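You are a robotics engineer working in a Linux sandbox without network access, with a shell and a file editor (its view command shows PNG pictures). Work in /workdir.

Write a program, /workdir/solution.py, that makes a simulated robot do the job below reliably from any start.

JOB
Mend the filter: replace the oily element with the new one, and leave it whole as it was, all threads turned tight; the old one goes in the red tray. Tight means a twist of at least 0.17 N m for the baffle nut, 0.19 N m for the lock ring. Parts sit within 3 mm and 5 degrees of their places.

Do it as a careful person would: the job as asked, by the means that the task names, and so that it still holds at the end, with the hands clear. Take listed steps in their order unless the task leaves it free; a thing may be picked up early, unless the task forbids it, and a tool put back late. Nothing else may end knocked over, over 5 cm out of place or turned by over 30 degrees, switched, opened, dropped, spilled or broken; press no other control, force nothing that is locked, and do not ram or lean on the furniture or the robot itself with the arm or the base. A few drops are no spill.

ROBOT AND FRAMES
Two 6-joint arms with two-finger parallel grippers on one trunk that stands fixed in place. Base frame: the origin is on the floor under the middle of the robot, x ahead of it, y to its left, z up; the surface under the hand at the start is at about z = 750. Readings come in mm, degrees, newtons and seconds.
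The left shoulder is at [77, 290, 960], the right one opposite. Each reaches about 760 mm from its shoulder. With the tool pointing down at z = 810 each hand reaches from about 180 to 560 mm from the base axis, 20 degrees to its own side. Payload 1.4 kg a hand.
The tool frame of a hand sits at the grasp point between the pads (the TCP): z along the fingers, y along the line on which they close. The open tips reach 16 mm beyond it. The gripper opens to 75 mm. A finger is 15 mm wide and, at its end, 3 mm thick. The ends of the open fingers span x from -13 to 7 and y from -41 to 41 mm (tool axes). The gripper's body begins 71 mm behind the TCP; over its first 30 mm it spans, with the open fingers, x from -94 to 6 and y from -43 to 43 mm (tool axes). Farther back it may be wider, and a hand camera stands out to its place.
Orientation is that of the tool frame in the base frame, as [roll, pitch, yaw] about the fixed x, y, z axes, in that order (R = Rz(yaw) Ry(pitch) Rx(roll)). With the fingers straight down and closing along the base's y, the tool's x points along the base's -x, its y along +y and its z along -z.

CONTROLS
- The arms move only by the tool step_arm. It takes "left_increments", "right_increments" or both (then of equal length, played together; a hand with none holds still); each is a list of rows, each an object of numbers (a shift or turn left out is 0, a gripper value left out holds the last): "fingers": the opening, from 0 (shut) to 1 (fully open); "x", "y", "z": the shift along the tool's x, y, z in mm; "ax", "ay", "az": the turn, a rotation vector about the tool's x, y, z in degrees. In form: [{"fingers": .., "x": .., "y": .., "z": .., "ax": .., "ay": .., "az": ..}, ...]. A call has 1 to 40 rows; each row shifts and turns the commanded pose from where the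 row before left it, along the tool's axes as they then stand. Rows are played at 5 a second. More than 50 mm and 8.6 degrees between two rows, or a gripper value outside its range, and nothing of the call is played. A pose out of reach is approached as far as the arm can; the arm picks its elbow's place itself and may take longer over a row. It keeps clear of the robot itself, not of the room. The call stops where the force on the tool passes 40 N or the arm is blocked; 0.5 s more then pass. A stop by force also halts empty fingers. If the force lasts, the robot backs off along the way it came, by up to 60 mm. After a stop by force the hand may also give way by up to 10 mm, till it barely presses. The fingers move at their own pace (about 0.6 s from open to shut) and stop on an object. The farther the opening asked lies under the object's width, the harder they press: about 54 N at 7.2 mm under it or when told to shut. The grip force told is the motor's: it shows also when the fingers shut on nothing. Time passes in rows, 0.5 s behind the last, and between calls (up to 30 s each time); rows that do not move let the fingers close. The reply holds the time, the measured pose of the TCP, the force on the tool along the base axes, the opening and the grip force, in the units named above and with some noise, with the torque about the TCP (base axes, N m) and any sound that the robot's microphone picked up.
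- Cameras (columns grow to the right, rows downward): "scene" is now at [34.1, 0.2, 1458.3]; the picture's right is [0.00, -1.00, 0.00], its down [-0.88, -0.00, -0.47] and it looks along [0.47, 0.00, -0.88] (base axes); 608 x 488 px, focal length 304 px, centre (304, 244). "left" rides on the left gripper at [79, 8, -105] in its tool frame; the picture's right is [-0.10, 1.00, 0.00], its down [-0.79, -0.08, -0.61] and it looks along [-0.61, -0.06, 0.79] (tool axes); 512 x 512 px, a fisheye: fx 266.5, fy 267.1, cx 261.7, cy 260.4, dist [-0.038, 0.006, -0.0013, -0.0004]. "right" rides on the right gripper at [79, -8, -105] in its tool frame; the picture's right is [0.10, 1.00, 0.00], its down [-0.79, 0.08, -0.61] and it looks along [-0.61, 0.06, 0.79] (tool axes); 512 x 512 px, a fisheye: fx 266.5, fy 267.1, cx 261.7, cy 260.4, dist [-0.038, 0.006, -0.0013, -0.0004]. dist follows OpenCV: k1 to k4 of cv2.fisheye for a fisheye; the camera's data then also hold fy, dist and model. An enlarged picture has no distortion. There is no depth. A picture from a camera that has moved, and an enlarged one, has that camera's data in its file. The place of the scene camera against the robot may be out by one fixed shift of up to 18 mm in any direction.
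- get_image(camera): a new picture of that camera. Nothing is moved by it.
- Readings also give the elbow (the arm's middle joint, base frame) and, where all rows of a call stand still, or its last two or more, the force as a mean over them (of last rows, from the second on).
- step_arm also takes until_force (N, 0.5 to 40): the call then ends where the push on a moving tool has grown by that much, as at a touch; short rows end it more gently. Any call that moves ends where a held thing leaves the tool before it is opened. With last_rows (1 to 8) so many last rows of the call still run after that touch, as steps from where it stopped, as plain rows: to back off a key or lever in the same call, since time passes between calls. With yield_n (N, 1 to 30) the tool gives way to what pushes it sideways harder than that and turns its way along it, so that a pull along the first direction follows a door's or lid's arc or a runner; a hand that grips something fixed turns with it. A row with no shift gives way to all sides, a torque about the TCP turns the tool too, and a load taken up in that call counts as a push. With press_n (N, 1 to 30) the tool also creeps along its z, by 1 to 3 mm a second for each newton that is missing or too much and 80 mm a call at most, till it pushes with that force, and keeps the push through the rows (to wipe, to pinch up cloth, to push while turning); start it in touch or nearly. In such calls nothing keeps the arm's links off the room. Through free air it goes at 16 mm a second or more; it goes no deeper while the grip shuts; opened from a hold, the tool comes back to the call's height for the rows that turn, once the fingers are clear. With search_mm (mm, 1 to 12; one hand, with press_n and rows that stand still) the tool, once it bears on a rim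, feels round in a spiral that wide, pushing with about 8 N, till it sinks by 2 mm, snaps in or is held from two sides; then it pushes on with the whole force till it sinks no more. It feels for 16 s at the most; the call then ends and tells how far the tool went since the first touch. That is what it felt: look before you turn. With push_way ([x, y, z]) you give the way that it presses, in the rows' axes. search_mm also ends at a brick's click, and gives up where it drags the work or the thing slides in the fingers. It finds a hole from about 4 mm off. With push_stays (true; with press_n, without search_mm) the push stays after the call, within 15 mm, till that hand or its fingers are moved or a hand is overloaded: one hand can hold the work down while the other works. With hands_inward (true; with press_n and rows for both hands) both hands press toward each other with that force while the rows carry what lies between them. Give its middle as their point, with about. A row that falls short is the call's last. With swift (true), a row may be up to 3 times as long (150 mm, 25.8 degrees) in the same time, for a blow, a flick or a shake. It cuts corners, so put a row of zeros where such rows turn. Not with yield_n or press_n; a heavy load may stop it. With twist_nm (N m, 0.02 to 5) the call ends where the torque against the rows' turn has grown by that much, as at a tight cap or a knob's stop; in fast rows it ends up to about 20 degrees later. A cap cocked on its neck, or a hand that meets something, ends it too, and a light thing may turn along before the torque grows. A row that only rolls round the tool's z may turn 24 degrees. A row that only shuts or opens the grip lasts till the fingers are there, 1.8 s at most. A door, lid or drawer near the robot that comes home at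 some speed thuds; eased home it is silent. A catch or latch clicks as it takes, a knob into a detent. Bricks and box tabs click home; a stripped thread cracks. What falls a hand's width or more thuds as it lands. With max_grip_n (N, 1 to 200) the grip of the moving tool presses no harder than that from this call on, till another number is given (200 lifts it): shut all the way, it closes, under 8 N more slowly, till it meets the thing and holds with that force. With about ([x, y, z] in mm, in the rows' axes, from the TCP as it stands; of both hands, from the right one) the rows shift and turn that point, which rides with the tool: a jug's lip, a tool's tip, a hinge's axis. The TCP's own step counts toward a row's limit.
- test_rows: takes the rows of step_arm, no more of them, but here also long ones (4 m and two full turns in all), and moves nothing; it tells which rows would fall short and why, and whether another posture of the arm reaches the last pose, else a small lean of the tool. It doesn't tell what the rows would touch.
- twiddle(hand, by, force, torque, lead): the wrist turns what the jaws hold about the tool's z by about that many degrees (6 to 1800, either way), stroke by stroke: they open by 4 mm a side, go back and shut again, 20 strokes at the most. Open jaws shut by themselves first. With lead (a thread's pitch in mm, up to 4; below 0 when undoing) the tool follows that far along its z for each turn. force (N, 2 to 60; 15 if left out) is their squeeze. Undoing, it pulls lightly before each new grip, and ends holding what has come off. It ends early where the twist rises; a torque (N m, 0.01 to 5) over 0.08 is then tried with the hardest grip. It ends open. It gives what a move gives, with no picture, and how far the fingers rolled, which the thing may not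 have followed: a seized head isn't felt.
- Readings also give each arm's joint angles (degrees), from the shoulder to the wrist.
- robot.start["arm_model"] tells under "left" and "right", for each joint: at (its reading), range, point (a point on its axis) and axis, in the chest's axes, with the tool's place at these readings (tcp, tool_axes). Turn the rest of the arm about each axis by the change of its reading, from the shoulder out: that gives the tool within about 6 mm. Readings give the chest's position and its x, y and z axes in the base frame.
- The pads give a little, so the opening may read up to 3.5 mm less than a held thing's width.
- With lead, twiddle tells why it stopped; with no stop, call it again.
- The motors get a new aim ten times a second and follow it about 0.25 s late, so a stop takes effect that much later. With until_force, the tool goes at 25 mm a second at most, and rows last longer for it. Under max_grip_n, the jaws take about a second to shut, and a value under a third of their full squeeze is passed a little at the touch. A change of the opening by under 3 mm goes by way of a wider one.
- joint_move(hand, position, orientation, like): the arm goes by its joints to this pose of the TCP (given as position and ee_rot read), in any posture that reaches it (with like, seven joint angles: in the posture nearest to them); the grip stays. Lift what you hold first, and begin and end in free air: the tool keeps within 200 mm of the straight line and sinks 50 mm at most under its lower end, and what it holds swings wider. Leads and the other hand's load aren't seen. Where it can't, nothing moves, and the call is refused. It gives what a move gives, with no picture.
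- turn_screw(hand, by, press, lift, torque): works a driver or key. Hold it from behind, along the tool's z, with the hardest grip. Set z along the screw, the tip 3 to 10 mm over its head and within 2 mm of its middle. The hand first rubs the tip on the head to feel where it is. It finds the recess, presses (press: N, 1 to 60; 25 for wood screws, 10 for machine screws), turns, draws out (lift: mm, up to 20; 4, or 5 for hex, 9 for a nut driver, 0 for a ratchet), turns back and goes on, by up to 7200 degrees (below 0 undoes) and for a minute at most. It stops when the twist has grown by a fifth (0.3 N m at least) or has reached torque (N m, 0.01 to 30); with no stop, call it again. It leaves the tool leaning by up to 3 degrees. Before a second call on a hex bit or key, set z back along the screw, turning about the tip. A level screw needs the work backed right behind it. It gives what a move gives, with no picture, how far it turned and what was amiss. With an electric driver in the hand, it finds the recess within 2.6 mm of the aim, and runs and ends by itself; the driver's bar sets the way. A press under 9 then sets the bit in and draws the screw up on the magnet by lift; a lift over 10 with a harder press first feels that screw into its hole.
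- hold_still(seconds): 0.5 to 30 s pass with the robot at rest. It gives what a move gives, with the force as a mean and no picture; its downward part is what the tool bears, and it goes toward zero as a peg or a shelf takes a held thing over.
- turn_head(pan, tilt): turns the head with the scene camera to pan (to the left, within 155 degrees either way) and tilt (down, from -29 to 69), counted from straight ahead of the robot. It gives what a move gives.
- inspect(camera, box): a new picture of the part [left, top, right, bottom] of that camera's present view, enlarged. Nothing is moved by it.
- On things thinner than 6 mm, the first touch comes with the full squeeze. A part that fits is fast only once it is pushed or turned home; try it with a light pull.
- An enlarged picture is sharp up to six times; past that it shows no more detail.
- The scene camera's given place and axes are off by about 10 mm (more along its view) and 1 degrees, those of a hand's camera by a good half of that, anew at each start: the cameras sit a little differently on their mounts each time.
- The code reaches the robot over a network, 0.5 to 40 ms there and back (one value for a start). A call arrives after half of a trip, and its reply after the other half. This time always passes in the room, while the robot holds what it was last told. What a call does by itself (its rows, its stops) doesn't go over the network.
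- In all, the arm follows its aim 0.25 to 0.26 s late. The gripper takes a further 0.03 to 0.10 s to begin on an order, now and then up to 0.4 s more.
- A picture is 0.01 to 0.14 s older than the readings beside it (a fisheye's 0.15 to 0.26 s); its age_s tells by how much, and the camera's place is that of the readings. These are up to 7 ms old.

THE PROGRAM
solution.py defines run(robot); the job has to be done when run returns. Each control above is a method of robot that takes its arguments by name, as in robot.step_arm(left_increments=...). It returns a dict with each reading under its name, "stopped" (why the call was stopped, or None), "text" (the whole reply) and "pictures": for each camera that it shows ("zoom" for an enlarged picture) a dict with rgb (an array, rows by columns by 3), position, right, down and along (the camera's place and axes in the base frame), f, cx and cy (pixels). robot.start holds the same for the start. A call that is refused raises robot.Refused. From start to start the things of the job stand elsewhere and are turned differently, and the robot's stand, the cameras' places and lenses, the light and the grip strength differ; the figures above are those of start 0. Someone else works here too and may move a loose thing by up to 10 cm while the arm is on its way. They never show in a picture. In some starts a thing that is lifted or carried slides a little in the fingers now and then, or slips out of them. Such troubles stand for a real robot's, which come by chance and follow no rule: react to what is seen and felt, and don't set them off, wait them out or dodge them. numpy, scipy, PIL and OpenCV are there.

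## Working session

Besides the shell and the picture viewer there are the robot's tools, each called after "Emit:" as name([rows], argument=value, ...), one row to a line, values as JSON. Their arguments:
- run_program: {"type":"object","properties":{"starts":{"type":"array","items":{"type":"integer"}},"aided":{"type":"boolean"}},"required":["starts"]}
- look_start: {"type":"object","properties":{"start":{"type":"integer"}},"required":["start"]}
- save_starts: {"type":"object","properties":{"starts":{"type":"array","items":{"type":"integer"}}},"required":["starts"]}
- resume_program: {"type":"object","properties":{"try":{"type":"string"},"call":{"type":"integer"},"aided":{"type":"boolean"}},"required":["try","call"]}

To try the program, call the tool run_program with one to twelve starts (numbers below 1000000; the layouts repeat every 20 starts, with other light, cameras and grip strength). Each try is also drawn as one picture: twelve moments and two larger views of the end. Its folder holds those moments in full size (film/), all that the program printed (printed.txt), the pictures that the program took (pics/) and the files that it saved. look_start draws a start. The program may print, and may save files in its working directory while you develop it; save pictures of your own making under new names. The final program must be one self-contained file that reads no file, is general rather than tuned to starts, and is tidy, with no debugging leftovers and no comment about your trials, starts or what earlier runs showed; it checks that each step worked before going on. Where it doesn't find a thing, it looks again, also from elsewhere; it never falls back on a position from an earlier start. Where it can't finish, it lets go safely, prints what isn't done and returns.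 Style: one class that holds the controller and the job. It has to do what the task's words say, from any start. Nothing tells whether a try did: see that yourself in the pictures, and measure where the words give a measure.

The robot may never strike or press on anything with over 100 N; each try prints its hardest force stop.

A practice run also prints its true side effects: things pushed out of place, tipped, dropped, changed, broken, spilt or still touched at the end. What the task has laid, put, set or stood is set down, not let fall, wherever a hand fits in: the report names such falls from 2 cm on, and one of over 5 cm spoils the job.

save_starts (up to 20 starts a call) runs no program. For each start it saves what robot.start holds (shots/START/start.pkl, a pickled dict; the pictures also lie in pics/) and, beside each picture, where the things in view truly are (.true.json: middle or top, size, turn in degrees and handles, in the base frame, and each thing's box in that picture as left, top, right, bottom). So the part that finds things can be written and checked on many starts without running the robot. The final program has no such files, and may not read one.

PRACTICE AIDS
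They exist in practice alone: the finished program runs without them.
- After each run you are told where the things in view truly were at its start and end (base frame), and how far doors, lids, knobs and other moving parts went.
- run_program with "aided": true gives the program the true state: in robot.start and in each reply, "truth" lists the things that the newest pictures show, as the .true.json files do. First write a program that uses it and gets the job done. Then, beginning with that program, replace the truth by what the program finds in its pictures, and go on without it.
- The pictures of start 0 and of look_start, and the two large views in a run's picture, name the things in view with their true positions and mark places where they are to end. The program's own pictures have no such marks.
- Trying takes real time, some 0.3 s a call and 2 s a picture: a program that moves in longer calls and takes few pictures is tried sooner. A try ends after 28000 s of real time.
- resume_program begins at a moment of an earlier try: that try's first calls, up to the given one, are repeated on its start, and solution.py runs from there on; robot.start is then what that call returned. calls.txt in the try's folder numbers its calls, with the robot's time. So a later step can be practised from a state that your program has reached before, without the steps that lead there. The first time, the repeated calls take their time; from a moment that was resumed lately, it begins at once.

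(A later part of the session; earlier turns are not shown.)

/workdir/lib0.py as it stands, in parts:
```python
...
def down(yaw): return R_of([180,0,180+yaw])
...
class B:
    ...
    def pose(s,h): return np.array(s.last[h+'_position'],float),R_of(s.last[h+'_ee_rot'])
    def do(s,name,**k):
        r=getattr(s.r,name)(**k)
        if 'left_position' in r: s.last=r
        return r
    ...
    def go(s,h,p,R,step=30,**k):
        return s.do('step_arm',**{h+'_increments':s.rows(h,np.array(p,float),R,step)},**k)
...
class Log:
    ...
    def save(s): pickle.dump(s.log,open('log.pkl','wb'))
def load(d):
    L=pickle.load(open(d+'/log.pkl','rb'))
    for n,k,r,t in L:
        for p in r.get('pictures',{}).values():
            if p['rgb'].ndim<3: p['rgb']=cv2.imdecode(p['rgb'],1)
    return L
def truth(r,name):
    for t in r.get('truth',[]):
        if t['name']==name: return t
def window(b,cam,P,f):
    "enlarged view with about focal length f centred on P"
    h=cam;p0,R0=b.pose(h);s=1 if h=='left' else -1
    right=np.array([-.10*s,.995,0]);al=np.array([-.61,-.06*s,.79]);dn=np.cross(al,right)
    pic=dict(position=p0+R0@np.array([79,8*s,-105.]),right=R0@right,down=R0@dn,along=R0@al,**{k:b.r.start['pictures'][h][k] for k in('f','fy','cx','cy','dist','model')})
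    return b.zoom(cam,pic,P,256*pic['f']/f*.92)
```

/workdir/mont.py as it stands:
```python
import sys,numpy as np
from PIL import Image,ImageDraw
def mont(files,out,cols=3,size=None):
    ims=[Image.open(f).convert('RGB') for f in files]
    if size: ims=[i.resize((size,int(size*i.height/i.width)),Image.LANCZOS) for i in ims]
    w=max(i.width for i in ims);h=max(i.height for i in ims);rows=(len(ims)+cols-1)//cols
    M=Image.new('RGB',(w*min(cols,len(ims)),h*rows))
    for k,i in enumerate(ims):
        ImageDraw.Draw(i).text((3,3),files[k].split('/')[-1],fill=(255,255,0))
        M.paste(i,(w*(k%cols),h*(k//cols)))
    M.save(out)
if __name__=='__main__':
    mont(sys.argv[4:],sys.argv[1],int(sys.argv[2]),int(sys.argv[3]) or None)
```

View /workdir/v/a.png

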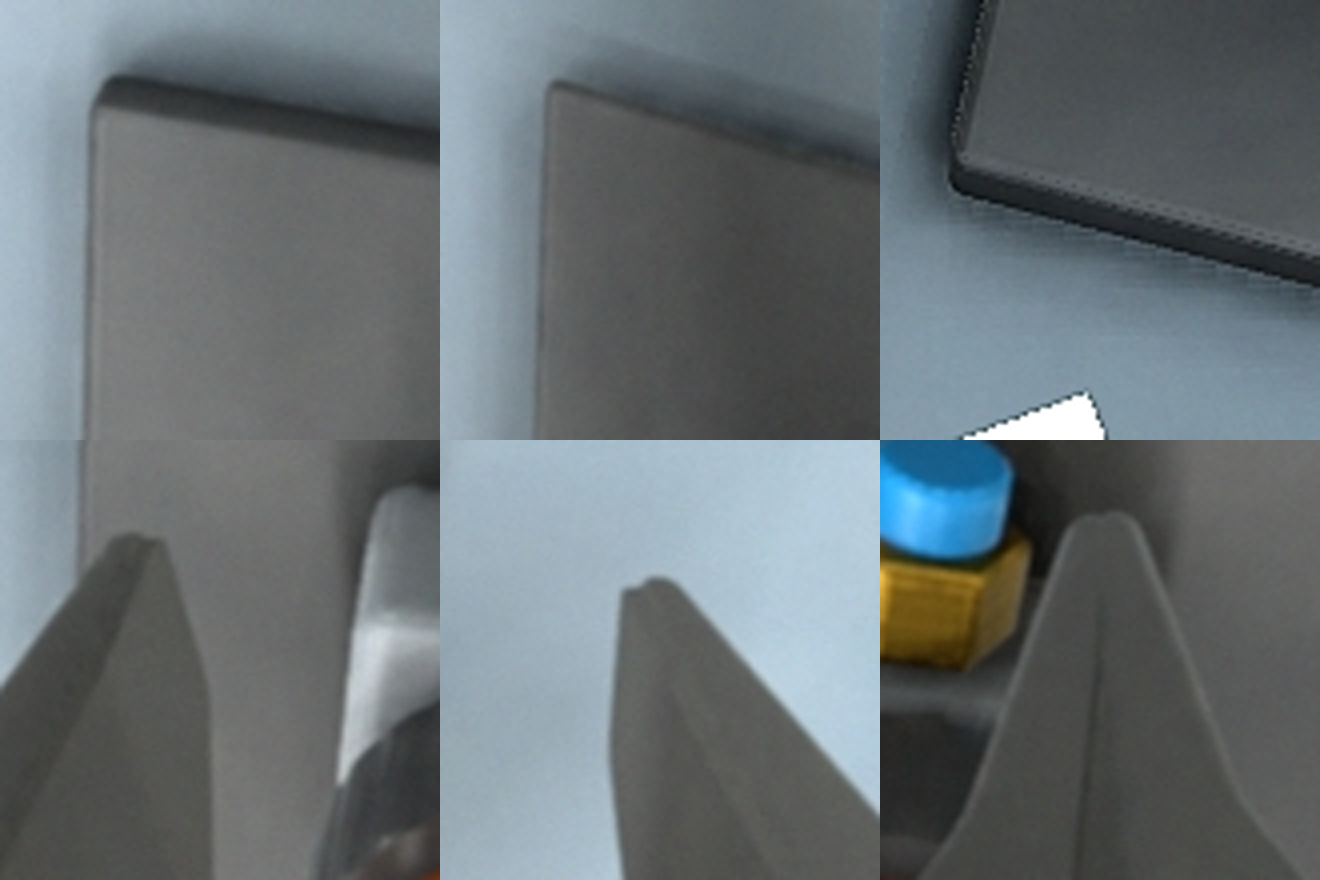

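```bash
cd /workdir; cat > fit0.py <<'EOF'
from lib0 import *
from scipy.ndimage import gaussian_filter1d
def camR(p): 
    R=np.stack([p['right'],p['down'],p['along']],1);u,_,v=np.linalg.svd(R);return u@v
def proj(p,R,c,P):
    q=(P-c)@R;return np.stack([p['cx']+p['f']*q[:,0]/q[:,2],p['cy']+p['f']*q[:,1]/q[:,2]],1)
def Rz(a): return Rot.from_euler('z',a,degrees=True).as_matrix()
def plate_pts(c,top=767.,n=40,r=1.5):
    "c camera in the plate frame; returns points, outward dirs, tangents, polarity"
    P=[];N=[];T=[];S=[]
    for nx,ny,h,l in ((1,0,80,60),(-1,0,80,60),(0,1,60,80),(0,-1,60,80)):
        nn=np.array([nx,ny,0.]);t=np.array([-ny,nx,0.])
        out=c@nn-h;up=c[2]-top
        a=np.arctan2(out,up)
        ax=nn*(h-r)+[0,0,top-r]
        if a<0.03: e=ax+r*(np.cos(a)*nn-np.sin(a)*np.array([0,0,1.]));s=1
        elif a>0.1: e=ax+r*(.8*nn+[0,0,.6]);s=-1
        else: continue
        for u in np.linspace(-l+5,l-5,n): P.append(e+u*t);N.append(nn);T.append(t);S.append(s)
    P,N,T,S=map(np.array,(P,N,T,S))
    ok=np.ones(len(P),bool)
    for z,rad in ((785,45),(800,45),(815,34),(830,32),(845,30),(860,30),(875,26)):
        q=P+(c-P)*((z-P[:,2])/(c[2]-P[:,2]))[:,None];ok&=np.hypot(q[:,0],q[:,1])>rad
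    return P[ok],N[ok],T[ok],S[ok]
def fit_plate(p,R,c,top=767.,show=None):
    g=np.log(cv2.GaussianBlur(p['rgb'].astype(np.float32),(0,0),.8)@np.float32([-.2,.4,.8])+10)
    gx=cv2.Sobel(g,cv2.CV_32F,1,0,ksize=3)/8;gy=cv2.Sobel(g,cv2.CV_32F,0,1,ksize=3)/8
    def geo(R,c):
        P,N,T,S=plate_pts(c,top);u=proj(p,R,c,P);t=proj(p,R,c,P+T)-u;n=np.stack([t[:,1],-t[:,0]],1);n/=np.linalg.norm(n,axis=1)[:,None]
        n*=np.sign(((proj(p,R,c,P+N)-u)*n).sum(1))[:,None];return P,u,n,S
    best=None;GX=cv2.GaussianBlur(gx,(0,0),2);GY=cv2.GaussianBlur(gy,(0,0),2)
    d=np.mgrid[-60:61:3,-60:61:3].reshape(2,-1).T
    for a in (-6,-4,-2,0,2,4,6):
      for dz in (-12,0,12):
        R1=Rz(a)@R;c1=Rz(a)@c+[0,0,dz];P,u,n,S=geo(R1,c1)
        q=(u[None]+d[:,None]).astype(np.float32)
        v=(cv2.remap(GX,q,None,1)*n[:,0]+cv2.remap(GY,q,None,1)*n[:,1])*S
        sc=np.clip(v,-.015,.015).mean(1);i=sc.argmax()
        if best is None or sc[i]>best[0]: best=(sc[i],R1,c1,d[i],u.mean(0))
    _,R,c,d,m=best
    v0=np.r_[(m-[p['cx'],p['cy']])/p['f'],1];v1=np.r_[(m+d-[p['cx'],p['cy']])/p['f'],1]
    w=np.cross(v1/np.linalg.norm(v1),v0/np.linalg.norm(v0));R=R@Rot.from_rotvec(w).as_matrix()
    for rng in (12,8,5,3,2,2):
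        P,u,n,S=geo(R,c);k=np.arange(-rng,rng+.01,.25)
        q=(u[:,None]+k[None,:,None]*n[:,None]).astype(np.float32)
        v=(cv2.remap(gx,q,None,cv2.INTER_CUBIC)*n[:,:1]+cv2.remap(gy,q,None,cv2.INTER_CUBIC)*n[:,1:])*S[:,None]
        v=gaussian_filter1d(v,1.5,axis=1)
        i=v.argmax(1);ok=(v.max(1)>.015)&(i>0)&(i<len(k)-1);m=u+k[i][:,None]*n
        for it in range(5):
            f=lambda x:((proj(p,Rot.from_rotvec(x[:3]).as_matrix()@R,c+x[3:],P)-m)*n).sum(1)
            r=f(np.zeros(6));J=np.stack([(f(e*1e-5)-r)/1e-5 for e in np.eye(6)],1)
            w=ok/(1+(r/(rng/5))**2);x=-np.linalg.solve(J.T@(J*w[:,None])+np.diag([1,1,1,1e-4,1e-4,1e-4]),J.T@(w*r))
            R=Rot.from_rotvec(x[:3]).as_matrix()@R;c=c+x[3:]
    if show:
        im=cv2.resize(p['rgb'],None,fx=2,fy=2)
        for a,o in zip(u,ok&(abs(r)<1)): cv2.circle(im,(int(a[0]*2+.5),int(a[1]*2+.5)),1,(0,255,0) if o else (255,0,0),-1)
        Image.fromarray(im).save(show)
    good=ok&(abs(r)<1)
    return R,c,np.sqrt(np.mean(r[good]**2)),good.mean()
EOF
cat > an1.py <<'EOF'
from fit0 import *
import sys
np.set_printoptions(precision=2,suppress=True,linewidth=200)
for d in sys.argv[1:]:
    L=load(d);h=truth(L[0][2],'filter head');F=np.array(h['centre'])*[1,1,0];Q=Rz(h['yaw'])
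    out=[]
    for n,k,r,t in L:
        if 'left_position' in r: last=r
        if n=='inspect' and t!='fingers':
            p=r['pictures']['zoom'];R0=camR(p);c0=p['position']
            R,c,rms,fr=fit_plate(p,Q.T@R0,Q.T@(c0-F));R=Q@R;c=Q@c+F
            tp=np.array(last['left_position']);dR=R@R0.T;tt=c+dR@(tp-c0)
            print(f'{t:7s}',tp,np.array(last['left_ee_rot']),'dTCP',tt-tp,'dR',np.degrees(Rot.from_matrix(dR).as_rotvec()),'%.2f %.2f'%(rms,fr),np.array(last['left_contact_force']))
            out.append((t,last,R0,c0,R,c,rms,fr))
    pickle.dump(out,open(d+'/fit.pkl','wb'))
EOF
python3 an1.py runs/004_start0 | cut -c1-170; python3 an1.py runs/004_start4 | head -22 | cut -c1-170
```

```text
yaw0    [366.7  64.4 908.3] [179.8  -0.1 142.8] dTCP [  9.32 -20.17  -1.96] dR [ 2.63 -2.09  0.74] 0.30 0.88 [-3.1  4.4 -1.1]
yaw30   [369.4  54.5 904.3] [-179.9    0.4  170.8] dTCP [ 7.34 -3.14 -0.89] dR [-1.51 -2.75  0.3 ] 0.22 0.97 [ 1.8 -1.8  1.2]
yaw60   [366.8  60.3 899.2] [ 179.1   -0.6 -158. ] dTCP [ 4.05 -1.08 -1.48] dR [-0.53 -3.32  0.54] 0.23 0.90 [ 4.1 -2.9  1. ]
yaw90   [368.2  59.7 904.4] [ 180.    -0.2 -127.7] dTCP [-2.17  2.5   3.73] dR [-0.66 -3.11  0.55] 0.13 0.96 [ 3.5 -2.4  0. ]
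yaw60   [369.7  63.4 911.2] [-178.9    0.6 -156.8] dTCP [ 1.66 -1.89 -1.12] dR [ 0.45 -4.51  1.38] 0.21 0.89 [-4.6  2.3 -0.6]
yaw30   [367.1  59.  905.1] [-179.9   -0.1  171.9] dTCP [ 8.74 -1.83 -0.78] dR [-1.47 -2.77  0.7 ] 0.17 0.97 [-5.   4.5 -1.2]
yaw0    [369.5  60.  905.5] [179.9   0.2 142.2] dTCP [-0.17 47.73  2.51] dR [-1.59 -1.71  1.05] 0.25 0.41 [-2.2  1.7  0.4]
yaw-30  [368.1  60.  899.6] [-179.6   -0.9  112. ] dTCP [-31.17 -18.1   49.69] dR [-1.5  -8.7   0.41] 0.29 0.52 [ 3.2 -3.   0.6]
yaw-60  [368.   59.9 903.7] [-179.8   -0.2   82.2] dTCP [  2.82 -17.13   1.82] dR [-1.16 -1.83  0.89] 0.20 0.99 [ 4.3 -2.9  0.5]
yaw-90  [367.4  60.6 905.5] [-179.7   -0.1   51.8] dTCP [-64.71  42.24 -61.87] dR [-45.38 -22.28   4.39] 0.25 0.29 [ 2.9 -3.4  0.9]
yaw-60  [365.7  57.6 910.6] [179.    0.8  80.9] dTCP [ -0.49 -19.15   2.33] dR [-1.   -2.28  0.48] 0.22 0.99 [-3.4  1.9 -0.7]
yaw0    [367.4  60.7 904.1] [-179.9   -0.1  142.3] dTCP [-4.78 94.86 17.  ] dR [-30.63  -5.14   3.36] 0.11 0.35 [-2.7  1.3 -0.8]
pos     [368.1  60.7 952.2] [180.   -0.3 142.4] dTCP [  4.31 -19.41  -2.96] dR [ 1.14 -3.36  0.61] 0.24 0.93 [-3.3  2.9 -1.7]
pos     [321.6  59.  953. ] [180.   -0.5 142.3] dTCP [  3.77 -20.51  -2.14] dR [ 1.37 -3.58  1.05] 0.29 0.96 [ 5.4 -4.2  2.2]
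pos     [363.  109.1 953.6] [-180.    -0.3  142.3] dTCP [ 8.88 -3.65  0.84] dR [-2.14 -1.98  0.6 ] 0.23 1.00 [-1.8  0.3 -2.2]
pos     [371.3  26.3 962.4] [-179.8    1.4  141.8] dTCP [  3.35 -10.86  -3.91] dR [-0.6  -3.81  1.1 ] 0.22 0.99 [-6.5  6.  -3.6]
pos     [396.2  54.5 907.9] [-180.     0.8  142.3] dTCP [  5.9  -13.73  -1.3 ] dR [ 0.05 -2.63  0.47] 0.25 0.95 [ 1.4 -0.9  1.7]
pos     [369.3  65.4 895. ] [-180.    -1.8  142.1] dTCP [  9.94 -20.26  -2.6 ] dR [ 2.66 -1.59  0.52] 0.24 0.91 [ 5.8 -3.3  0.9]
tilt    [365.9  58.  904.3] [-172.5   -0.4  142. ] dTCP [  8.94 -19.93  -3.15] dR [ 2.56 -2.06  0.35] 0.26 0.91 [ 3.2 -1.  -0.4]
tilt    [369.1  60.1 906.3] [172.6   0.8 141.7] dTCP [   1.84 -110.16  -92.86] dR [ 40.13 -31.48  10.92] 0.19 0.26 [ 4.5 -3.5  0.3]
tilt    [366.7  58.2 905.7] [179.4  14.7 142.1] dTCP [ 90.06 -58.6   -9.21] dR [16.22 28.02  7.  ] 0.26 0.50 [ 3.9 -3.2 -0.6]
tilt    [367.6  60.9 910.4] [179.7   1.  142.3] dTCP [  7.38 -21.98  -2.14] dR [ 2.4  -2.37  0.45] 0.31 0.92 [-4.6  3.4 -2.2]
stepx   [367.7  60.9 910.5] [179.7   1.1 142.4] dTCP [  7.25 -22.24  -2.12] dR [ 2.5  -2.42  0.47] 0.31 0.91 [-5.4  3.6 -1.1]
stepx   [367.7  60.9 910.6] [179.7   1.1 142.4] dTCP [98.75 16.4  25.32] dR [-10.31  22.62   2.51] 0.22 0.66 [ 2.4 -2.4  1.2]
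stepx   [367.9  61.4 910.4] [179.7   1.1 142.4] dTCP [  7.61 -22.19  -2.09] dR [ 2.44 -2.26  0.46] 0.27 0.91 [ 0.2 -2.2  0.4]
stepx   [366.8  62.2 909.2] [179.7   0.8 142.4] dTCP [  7.51 -22.17  -2.14] dR [ 2.53 -2.19  0.45] 0.31 0.90 [ 2.2 -2.2  0.8]
stepx   [366.9  62.3 909.1] [179.7   0.8 142.4] dTCP [  7.23 -22.07  -2.06] dR [ 2.49 -2.31  0.48] 0.31 0.89 [ 0.1 -1.2  0.5]
stepx   [367.   62.3 909.1] [179.7   0.8 142.4] dTCP [  7.28 -22.09  -2.01] dR [ 2.5  -2.26  0.49] 0.30 0.89 [-2.6  2.  -1. ]
stepx   [367.1  62.3 909.2] [179.7   0.8 142.4] dTCP [  7.42 -22.3   -2.07] dR [ 2.58 -2.23  0.45] 0.30 0.91 [-2.3  0.8 -1.4]
stepx   [368.2  61.6 909.9] [179.7   1.  142.4] dTCP [  7.17 -21.83  -1.99] dR [ 2.44 -2.42  0.46] 0.32 0.92 [-5.1  3.6 -1.9]
stepx   [368.3  61.6 909.9] [179.7   1.  142.4] dTCP [  7.35 -21.72  -2.08] dR [ 2.4  -2.32  0.44] 0.29 0.90 [-4.5  3.7 -1.6]
stepx   [368.5  60.9 910.1] [179.8   1.  142.4] dTCP [  7.18 -21.76  -1.93] dR [ 2.43 -2.38  0.45] 0.29 0.89 [-5.2  3.3 -0.6]
stepx   [369.3  60.5 909.9] [179.8   1.  142.4] dTCP [  7.01 -21.02  -2.18] dR [ 2.21 -2.55  0.5 ] 0.29 0.92 [-4.9  2.6 -0.7]
stepx   [370.3  60.  910.6] [179.8   1.1 142.4] dTCP [56.56  6.45 34.2 ] dR [-7.8  11.18  1.78] 0.28 0.54 [-4.4  2.5 -1.9]
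stepx   [370.3  59.9 910.6] [179.8   1.1 142.4] dTCP [ 16.32 -18.42  22.86] dR [-0.03  0.01  0.64] 0.19 0.51 [-4.4  2.3 -0.6]
stepx   [370.2  59.8 910.6] [179.8   1.1 142.4] dTCP [  7.29 -21.73  -2.26] dR [ 2.39 -2.41  0.47] 0.28 0.92 [-1.6  1.5 -0.6]
stepx   [370.1  60.1 910.4] [179.8   1.1 142.4] dTCP [  7.31 -21.71  -2.14] dR [ 2.39 -2.4   0.5 ] 0.29 0.90 [ 1.4 -2.3  1.9]
stepx   [370.   60.2 910.4] [179.8   1.1 142.4] dTCP [  7.4  -22.03  -2.22] dR [ 2.48 -2.35  0.46] 0.28 0.91 [ 2.3 -1.7  1. ]
stepy   [370.2  60.5 910.3] [179.8   1.1 142.4] dTCP [  8.   -23.14  -2.21] dR [ 2.8  -2.08  0.37] 0.26 0.90 [ 2.1 -1.4  1.7]
stepy   [369.8  61.3 909.5] [179.8   0.9 142.4] dTCP [69.42 -3.46 36.08] dR [-4.24 12.13  2.15] 0.32 0.45 [ 0.9 -1.6  0.5]
stepy   [370.2  61.9 909.4] [179.8   0.9 142.4] dTCP [  7.7  -23.02  -2.12] dR [ 2.69 -2.18  0.38] 0.26 0.91 [ 2.1 -2.1  1.4]
stepy   [370.8  62.3 909.6] [179.8   0.8 142.4] dTCP [ 23.42 -12.68  34.76] dR [-2.13  1.83  0.84] 0.22 0.50 [ 1.2 -1.5  0.3]
stepy   [370.7  62.4 909.6] [179.8   0.8 142.4] dTCP [  7.7  -22.6   -2.11] dR [ 2.62 -2.16  0.37] 0.28 0.91 [ 2.  -0.9  1.1]
stepy   [370.6  62.2 909.5] [179.8   0.8 142.4] dTCP [  7.78 -22.3   -2.03] dR [ 2.61 -2.19  0.42] 0.27 0.91 [-0.2 -0.9 -0.2]
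stepy   [370.2  62.1 909.3] [179.8   0.8 142.4] dTCP [  8.19 -22.32  -2.12] dR [ 2.68 -2.15  0.45] 0.26 0.91 [ 0.6 -0.2 -0.6]
stepy   [370.2  62.1 909.3] [179.8   0.8 142.4] dTCP [  7.77 -22.1   -2.11] dR [ 2.62 -2.31  0.48] 0.28 0.93 [ 0.7 -0.9  1.7]
stepy   [369.8  61.6 909.2] [179.8   0.8 142.3] dTCP [ 218.66   36.84 -117.02] dR [-11.7   68.57   9.68] 0.27 0.41 [ 1.6 -1.   0.5]
stepy   [369.4  61.2 909.2] [179.8   0.8 142.2] dTCP [116.06   1.43 -63.58] dR [-17.59  40.19  -1.34] 0.34 0.08 [ 1.2 -1.2  0.4]
stepy   [369.1  60.8 909.2] [179.8   0.8 142.2] dTCP [  8.82 -20.65  -2.21] dR [ 2.5  -2.3   0.66] 0.28 0.93 [ 0.  -0.2  0.8]
stepy   [369.   60.7 909.2] [179.8   0.8 142.2] dTCP [  9.07 -21.14  -2.21] dR [ 2.68 -2.23  0.67] 0.30 0.91 [0.1 0.  0.6]
stepy   [369.   60.8 909.1] [179.8   0.8 142.2] dTCP [  9.38 -21.45  -2.27] dR [ 2.75 -2.08  0.62] 0.28 0.91 [ 1.9 -0.6  0.4]
stepy   [369.3  61.2 909.1] [179.8   0.8 142.3] dTCP [105.9   17.35  21.13] dR [-10.24  24.35   2.75] 0.20 0.47 [ 1.2 -1.2  0.7]
stepy   [369.2  61.2 909.1] [179.8   0.8 142.3] dTCP [  8.77 -21.2   -2.26] dR [ 2.53 -2.15  0.56] 0.29 0.93 [ 1.5 -1.4  0.4]
stepy   [369.8  61.9 909.3] [179.8   0.7 142.4] dTCP [  8.14 -22.17  -2.23] dR [ 2.69 -2.2   0.49] 0.24 0.92 [-1.6  1.6 -0.3]
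stepz   [369.8  62.  909.2] [179.8   0.7 142.4] dTCP [  7.97 -21.81  -2.16] dR [ 2.56 -2.23  0.49] 0.30 0.93 [ 0.8 -1.8  0.1]
stepz   [369.8  62.  909. ] [179.8   0.8 142.4] dTCP [  8.39 -22.38  -2.15] dR [ 2.77 -2.06  0.46] 0.29 0.93 [ 3.1 -1.7  1.2]
stepz   [369.5  62.3 908. ] [179.8   0.7 142.4] dTCP [67.69 26.5  15.1 ] dR [-15.09  16.03   0.32] 0.48 0.23 [ 2.3 -0.5  1.3]
stepz   [369.5  62.4 907.9] [179.8   0.7 142.4] dTCP [  8.37 -21.81  -2.22] dR [ 2.63 -2.1   0.52] 0.31 0.91 [ 1.2 -0.6  1.5]
stepz   [369.4  62.4 907.8] [179.8   0.7 142.4] dTCP [  8.42 -21.61  -2.17] dR [ 2.55 -2.08  0.49] 0.30 0.91 [ 2.4 -2.1  0.5]
stepz   [369.2  62.1 907.8] [179.8   0.7 142.4] dTCP [91.76 68.45  3.93] dR [-25.53  22.93   0.19] 0.45 0.16 [0.3 0.4 1. ]
stepz   [369.   61.9 907.9] [179.8   0.7 142.3] dTCP [ -2.01 -34.74  21.04] dR [  6.63 -12.18  -1.46] 0.19 0.38 [ 0.   0.1 -0.4]
stepz   [369.   61.9 907.9] [179.8   0.7 142.3] dTCP [ 127.31   33.53 -122.84] dR [-64.23 -13.08   9.02] 0.00 0.01 [ 0.3 -0.6  0.2]
stepz   [369.4  62.3 907.9] [179.8   0.6 142.4] dTCP [  8.7  -21.67  -2.35] dR [ 2.55 -2.    0.49] 0.31 0.91 [-0.9  0.5 -1. ]
stepz   [368.9  62.2 908.1] [179.8   0.6 142.4] dTCP [62.34 10.38 28.27] dR [-8.74 12.43  1.69] 0.32 0.50 [-1.4  1.  -1.5]
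stepz   [368.9  62.2 908.1] [179.8   0.6 142.4] dTCP [  8.74 -22.05  -2.26] dR [ 2.72 -2.09  0.55] 0.32 0.92 [-1.9  1.1 -0.6]
stepz   [368.8  62.9 908.8] [179.8   0.4 142.4] dTCP [  8.55 -22.04  -2.22] dR [ 2.67 -2.04  0.49] 0.28 0.90 [-1.2  1.3 -2. ]
stepz   [368.8  62.9 908.9] [179.8   0.4 142.4] dTCP [  8.85 -22.25  -2.23] dR [ 2.79 -1.93  0.49] 0.27 0.90 [-1.1  0.3  0.3]
stepz   [368.8  62.8 908.9] [179.8   0.4 142.4] dTCP [  8.76 -22.03  -2.22] dR [ 2.72 -1.97  0.5 ] 0.29 0.91 [-1.4  0.2 -0.6]
stepz   [368.8  62.8 908.9] [179.8   0.5 142.4] dTCP [  8.69 -22.19  -2.2 ] dR [ 2.79 -1.99  0.49] 0.30 0.93 [-0.1  0.6 -1.1]
stepz   [368.8  62.7 908.9] [179.8   0.5 142.4] dTCP [  9.17 -22.49  -2.27] dR [ 2.89 -1.8   0.48] 0.28 0.90 [0.  0.4 0.4]
yaw0    [439.7  67.9 909.9] [179.9   0.4 149. ] dTCP [  4.1  -14.22  -1.91] dR [ 3.88 -5.2  -2.98] 0.32 0.69 [-11.    7.8  -3.4]
yaw30   [438.5  66.9 895.5] [179.4  -1.1 177.6] dTCP [ 5.88 -7.75 -2.26] dR [ 2.65 -3.2  -3.47] 0.27 0.95 [ 7.  -3.9  0.8]
yaw60   [439.3  67.5 904.6] [ 179.8   -0.1 -151.8] dTCP [ 2.17 -5.16 -2.36] dR [ 2.81 -3.71 -3.57] 0.21 0.96 [ 5.4 -2.8  0.2]
yaw90   [438.9  68.4 905.2] [ 179.9   -0.2 -121.2] dTCP [ 0.23 -3.2  -1.5 ] dR [ 2.54 -3.17 -3.5 ] 0.19 0.99 [ 3.5 -2.2 -0.1]
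yaw60   [442.6  70.3 913. ] [-178.7    0.7 -149.8] dTCP [ 3.46 -1.96 -2.06] dR [ 2.52 -3.69 -3.1 ] 0.28 0.96 [-5.   2.5 -1.3]
yaw30   [440.4  66.8 905.7] [-179.9    0.2  178.4] dTCP [ 8.3  -6.24 -1.87] dR [ 2.73 -2.84 -3.01] 0.28 0.94 [-0.7  0.7  0.5]
yaw0    [441.2  68.5 905.1] [-179.9   -0.1  148.5] dTCP [ 15.26 -20.77  -5.16] dR [ 5.31 -1.29 -3.62] 0.33 0.85 [-6.8  4.5 -2.6]
yaw-30  [437.6  69.3 895. ] [-179.3   -1.5  118.8] dTCP [ 9.71 -8.9  -2.09] dR [ 0.4  -2.29 -2.91] 0.30 0.93 [ 6.7 -3.9  0.7]
yaw-60  [439.6  68.2 906.1] [179.8   0.1  88.7] dTCP [ -1.27 -11.32  -0.34] dR [ 0.94 -4.8  -3.24] 0.29 0.89 [ 5.7 -3.6  1.2]
yaw-90  [442.3  68.6 905.3] [180.    0.   58.4] dTCP [  3.62 -12.74   1.94] dR [ 1.8  -2.55 -3.27] 0.20 1.00 [ 6.2 -3.6  1.3]
yaw-60  [438.3  64.4 912.4] [178.7   0.8  87.1] dTCP [ -2.74 -11.64   0.47] dR [ 0.31 -4.84 -3.56] 0.31 0.94 [-5.   3.6 -1.7]
yaw0    [440.   67.1 906. ] [179.9  -0.2 148.8] dTCP [  4.79 -13.34  -1.41] dR [ 2.97 -4.18 -3.44] 0.27 0.86 [-7.   4.2 -1.3]
pos     [438.3  68.4 910.8] [-180.    -0.4  148.8] dTCP [  3.91 -13.51  -1.93] dR [ 3.12 -4.39 -3.41] 0.27 0.85 [-0.5 -1.2 -0.7]
pos     [391.2  68.6 952.9] [179.9  -0.5 149. ] dTCP [ 7.6  -7.55 -1.98] dR [ 1.67 -3.53 -3.08] 0.15 1.00 [ 5.6 -3.4  2.4]
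pos     [429.1 110.3 960.7] [179.9   1.5 149.1] dTCP [-0.16 -5.85 -2.74] dR [ 1.19 -4.97 -3.02] 0.25 0.93 [-6.   2.3 -2. ]
pos     [430.7 107.2 958.9] [179.9   1.5 148.9] dTCP [ 2.63 -3.56 -2.46] dR [ 1.05 -4.42 -2.86] 0.31 0.94 [-5.8  3.4 -2.7]
pos     [438.6  99.3 946.1] [179.9   1.4 148.8] dTCP [ 1.9  -5.97 -2.71] dR [ 1.55 -4.83 -2.59] 0.34 0.93 [-6.6  4.4 -3.5]
pos     [440.4  67.5 904. ] [-180.     0.2  148.5] dTCP [ 14.06 -19.98  -5.13] dR [ 5.13 -1.58 -3.63] 0.33 0.87 [-6.8  4.7 -1.6]
tilt    [437.3  66.7 902.1] [-172.4   -0.4  148.6] dTCP [13.85 -7.4  -8.75] dR [ 0.81 -0.35 -3.57] 0.28 0.78 [ 4.4 -2.7  1. ]
tilt    [438.9  70.1 900.3] [172.7  -0.3 148.4] dTCP [24.82 -2.09  1.7 ] dR [-2.33  2.26 -3.11] 0.24 0.81 [ 1.4 -0.5  0.6]
tilt    [438.5  67.4 902.9] [179.6  14.3 149.1] dTCP [ 5.29 -8.26  2.14] dR [ 2.55 -3.33 -2.4 ] 0.18 1.00 [ 4.9 -3.1  0.7]
tilt    [441.3  67.3 913.6] [179.8   1.3 148.3] dTCP [ 14.82 -23.72  -5.69] dR [ 5.52 -0.97 -3.91] 0.35 0.84 [-4.1  2.1  0.1]/workdir/fit0.py:26: RuntimeWarning: invalid value encountered in log
  g=np.log(cv2.GaussianBlur(p['rgb'].astype(np.float32),(0,0),.8)@np.float32([-.2,.4,.8])+10)
/workdir/fit0.py:26: RuntimeWarning: invalid value encountered in log
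  g=np.log(cv2.GaussianBlur(p['rgb'].astype(np.float32),(0,0),.8)@np.float32([-.2,.4,.8])+10)
Exception ignored on flushing sys.stdout:
BrokenPipeError: [Errno 32] Broken pipe
```

```bash
cd /workdir; cat > an2.py <<'EOF'
from fit0 import *
import sys
d='runs/004_start0'
L=load(d);h=truth(L[0][2],'filter head');F=np.array(h['centre'])*[1,1,0];Q=Rz(h['yaw'])
Z=[r['pictures']['zoom'] for n,k,r,t in L if n=='inspect']
for j,i in enumerate((0,1)):
    p=Z[i];R0=camR(p);c0=p['position']
    R,c,rms,fr=fit_plate(p,Q.T@R0,Q.T@(c0-F),show=f'v/f{j}.png')
EOF
python3 an2.py;  python3 mont.py v/a.png 2 800 v/f0.png v/f1.png
```

```text
(no output)
```

View /workdir/v/a.png

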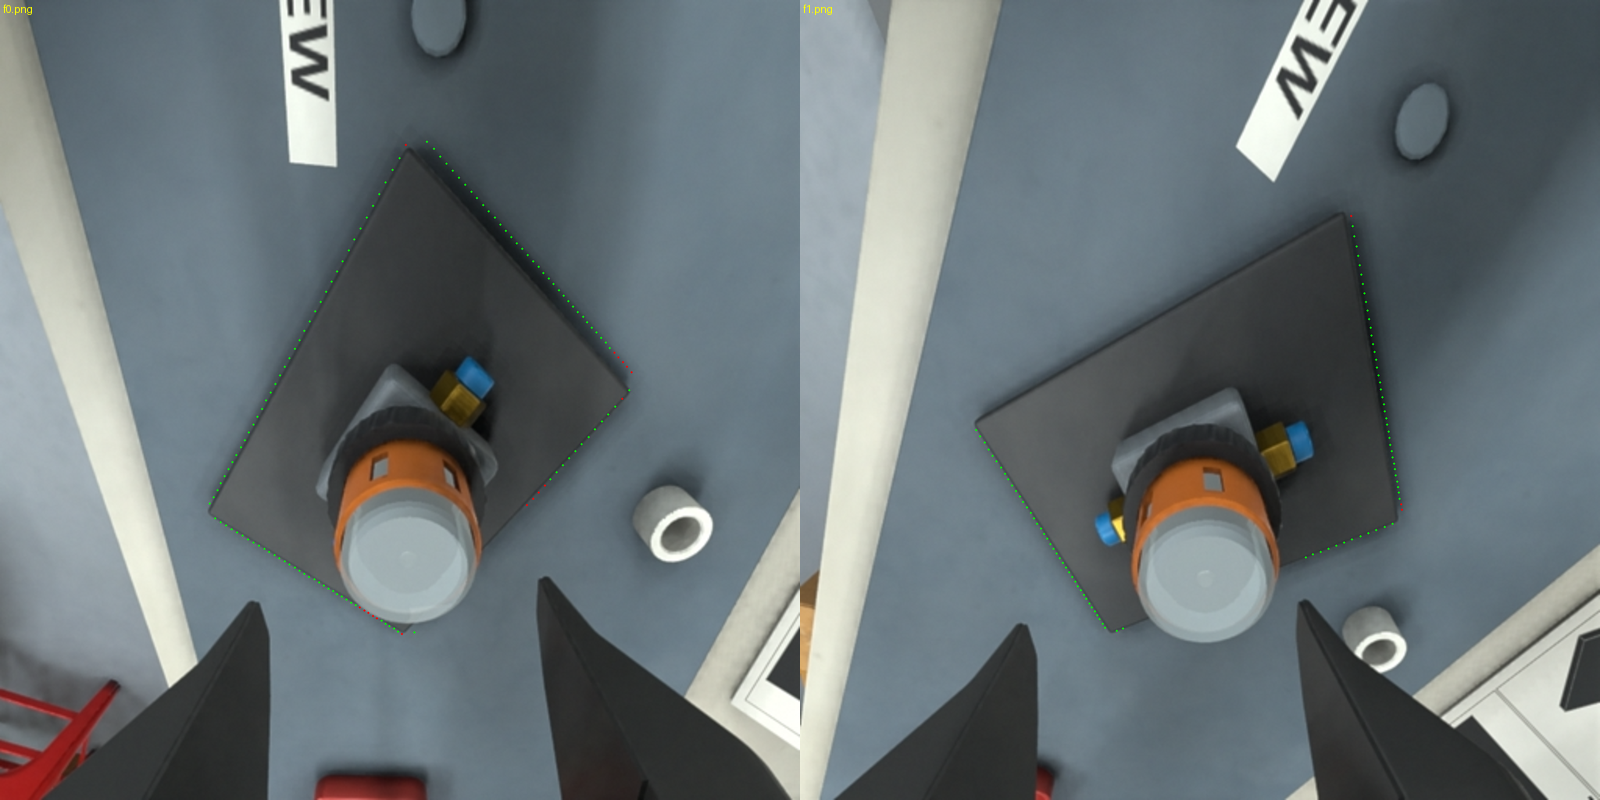

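```bash
cd /workdir; cat lib0.py > solution.py; cat >> solution.py <<'EOF'
def run(robot):
    robot=Log(robot)
    try: job(robot)
    finally: robot.save()
def job(robot):
    b=B(robot)
    F=np.array(truth(robot.start,'filter head')['centre'])*[1,1,0]
    T=lambda a:Rot.from_euler('y',a,degrees=True).as_matrix()
    r=b.go('left',[300,330,950],down(0))
    r=b.go('right',[280,-250,950],down(0))
    # side view of the filter
    R=down(60)@T(-55)
    cam=F+[0,0,820]-260*(R@np.array([-.61,.06,.79]))
    r=b.go('right',[280,-200,950],R)
    p=F+[0,0,830]-R[:,2]*130*np.array([1,1,0])+[0,0,40]
    r=b.go('right',p,R);print(r['text'])
    b.do('get_image',camera='right')
    window(b,'right',F+[0,0,815],800)
    r=b.go('right',[300,-100,950],down(90)@T(-50));print(r['text'])
    for yaw in (0,-90):
        r=b.go('left',[300,90,975],down(yaw));print(r['text'])
        b.do('hold_still',seconds=.5)
        b.do('get_image',camera='right')
        window(b,'right',b.pose('left')[0]+[0,0,30],800)
EOF
```

```text
(no output)
```

Emit:
run_program(starts=[0], aided=true)

```text
start 0: the program ran to its end; ended at 17 s after 15 calls; force stops 0; side effects: none; picture: runs/005_start0/film.png
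truly, at the start (base frame, mm): filter head middle [368.0, 60.0, 812.0], turned -80.0 degrees; new element middle [479.0, 135.0, 772.0], turned 27.0 degrees; baffle middle [368.0, 60.0, 849.0], turned -80.0 degrees; filter bowl middle [368.0, 60.0, 843.0], turned -80.0 degrees; bowl guard middle [368.0, 60.0, 838.0], turned -80.0 degrees; baffle nut middle [368.0, 60.0, 859.0], turned -80.0 degrees; lock ring middle [368.0, 60.0, 813.0], turned -80.0 degrees; red tray top [562.0, -158.0, 763.0], turned -46.0 degrees; filter kit board middle [445.0, 35.0, 757.0], turned -46.0 degrees; scrap tray middle [562.0, -158.0, 771.0], turned -46.0 degrees; air filter leaflet middle [564.0, 326.0, 883.0], turned -45.0 degrees
truly, at the end (base frame, mm): filter head middle [368.0, 60.0, 812.0], turned -80.0 degrees; new element middle [479.0, 135.0, 772.0], turned 27.0 degrees; baffle middle [368.0, 60.0, 849.0], turned -80.0 degrees; filter bowl middle [368.0, 60.0, 843.0], turned -80.0 degrees; bowl guard middle [368.0, 60.0, 838.0], turned -80.0 degrees; baffle nut middle [368.0, 60.0, 859.0], turned -80.0 degrees; lock ring middle [368.0, 60.0, 813.0], turned -80.0 degrees; filter kit board middle [445.0, 35.0, 757.0], turned -46.0 degrees; scrap tray middle [562.0, -158.0, 771.0], turned -46.0 degrees; air filter leaflet middle [564.0, 326.0, 883.0], turned -45.0 degrees
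tion: [-0.1, -0.2, 960.2]
chest axes: [[1.0, 0.0, 0.0], [0.0, 1.0, 0.0], [0.0, 0.0, 1.0]]
head pan, tilt: [0.1, 61.8]
clock: 9.2
left_position: [301.2, 330.5, 951.3]
left_ee_rot: [179.3, -0.1, 179.9]
left_contact_force: [0.9, -1.0, 0.9]
left_wrist_torque: [0.04, 0.02, 0.07]
left_finger_gap: 74.6
left_gripper_force: 0.1
left_joint angles: [-5.7, 3.6, 0.0, 107.4, 69.0, 90.7, -5.9]
left_elbow: [91.7, 301.9, 1222.1]
right_position: [303.4, -96.6, 948.5]
right_ee_rot: [-179.2, 50.1, -89.7]
right_contact_force: [-4.9, 0.2, -1.0]
right_wrist_torque: [-0.06, -0.03, -0.1]
right_finger_gap: 75.3
right_gripper_force: 0.1
right_joint angles: [23.3, -7.0, 0.0, 126.1, 35.0, 45.4, -55.9]
right_elbow: [47.5, -303.6, 1220.2]
right joints allow a turn about the tool's z of: [190.0, -60.0]
chest position: [-0.1, -0.2, 960.2]
chest axes: [[1.0, 0.0, 0.0], [0.0, 1.0, 0.0], [0.0, 0.0, 1.0]]
head pan, tilt: [0.1, 61.8]
clock: 11.5
left_position: [298.1, 91.1, 976.8]
left_ee_rot: [-179.3, 0.4, -179.9]
left_contact_force: [0.6, 1.0, -0.5]
left_wrist_torque: [-0.05, 0.05, -0.09]
left_finger_gap: 74.6
left_gripper_force: 0.1
left_joint angles: [36.4, 16.7, 0.0, 86.0, 76.6, 89.7, 36.4]
left_elbow: [138.6, 243.8, 1213.3]
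right_position: [303.1, -96.9, 948.5]
right_ee_rot: [-179.3, 50.1, -89.7]
right_contact_force: [-3.6, 0.1, -1.8]
right_wrist_torque: [-0.02, -0.06, -0.04]
right_finger_gap: 75.3
right_gripper_force: 0.0
right_joint angles: [23.2, -7.1, 0.0, 126.1, 35.2, 45.4, -56.0]
right_elbow: [47.5, -303.6, 1220.2]
left joints allow a turn about the tool's z of: [160.0, -80.0]
chest position: [-0.1, -0.2, 960.2]
chest axes: [[1.0, 0.0, 0.0], [0.0, 1.0, 0.0], [0.0, 0.0, 1.0]]
head pan, tilt: [0.1, 61.8]
clock: 15.5
left_position: [302.6, 88.0, 972.3]
left_ee_rot: [-179.4, -0.4, 90.7]
left_contact_force: [4.6, -2.3, 1.5]
left_wrist_torque: [0.01, 0.05, 0.02]
left_finger_gap: 74.6
left_gripper_force: 0.1
left_joint angles: [46.4, 18.5, 0.0, 84.8, 77.4, 89.8, -42.9]
left_elbow: [131.1, 227.3, 1211.2]
right_position: [303.4, -96.9, 948.7]
right_ee_rot: [-179.3, 50.1, -89.7]
right_contact_force: [-3.0, 0.0, -1.4]
right_wrist_torque: [-0.05, -0.05, -0.03]
right_finger_gap: 75.3
right_gripper_force: 0.1
right_joint angles: [23.2, -7.0, 0.0, 126.0, 35.2, 45.4, -56.0]
right_elbow: [47.5, -303.6, 1220.2]
left joints allow a turn about the tool's z of: [70.0, -170.0]
chest position: [-0.1, -0.2, 960.2]
chest axes: [[1.0, 0.0, 0.0], [0.0, 1.0, 0.0], [0.0, 0.0, 1.0]]
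head pan, tilt: [0.1, 61.8]
```

```bash
cd /workdir; python3 mont.py v/a.png 3 0 $(ls runs/005_start0/pics/*.png | tail -6)
```

```text
(no output)
```

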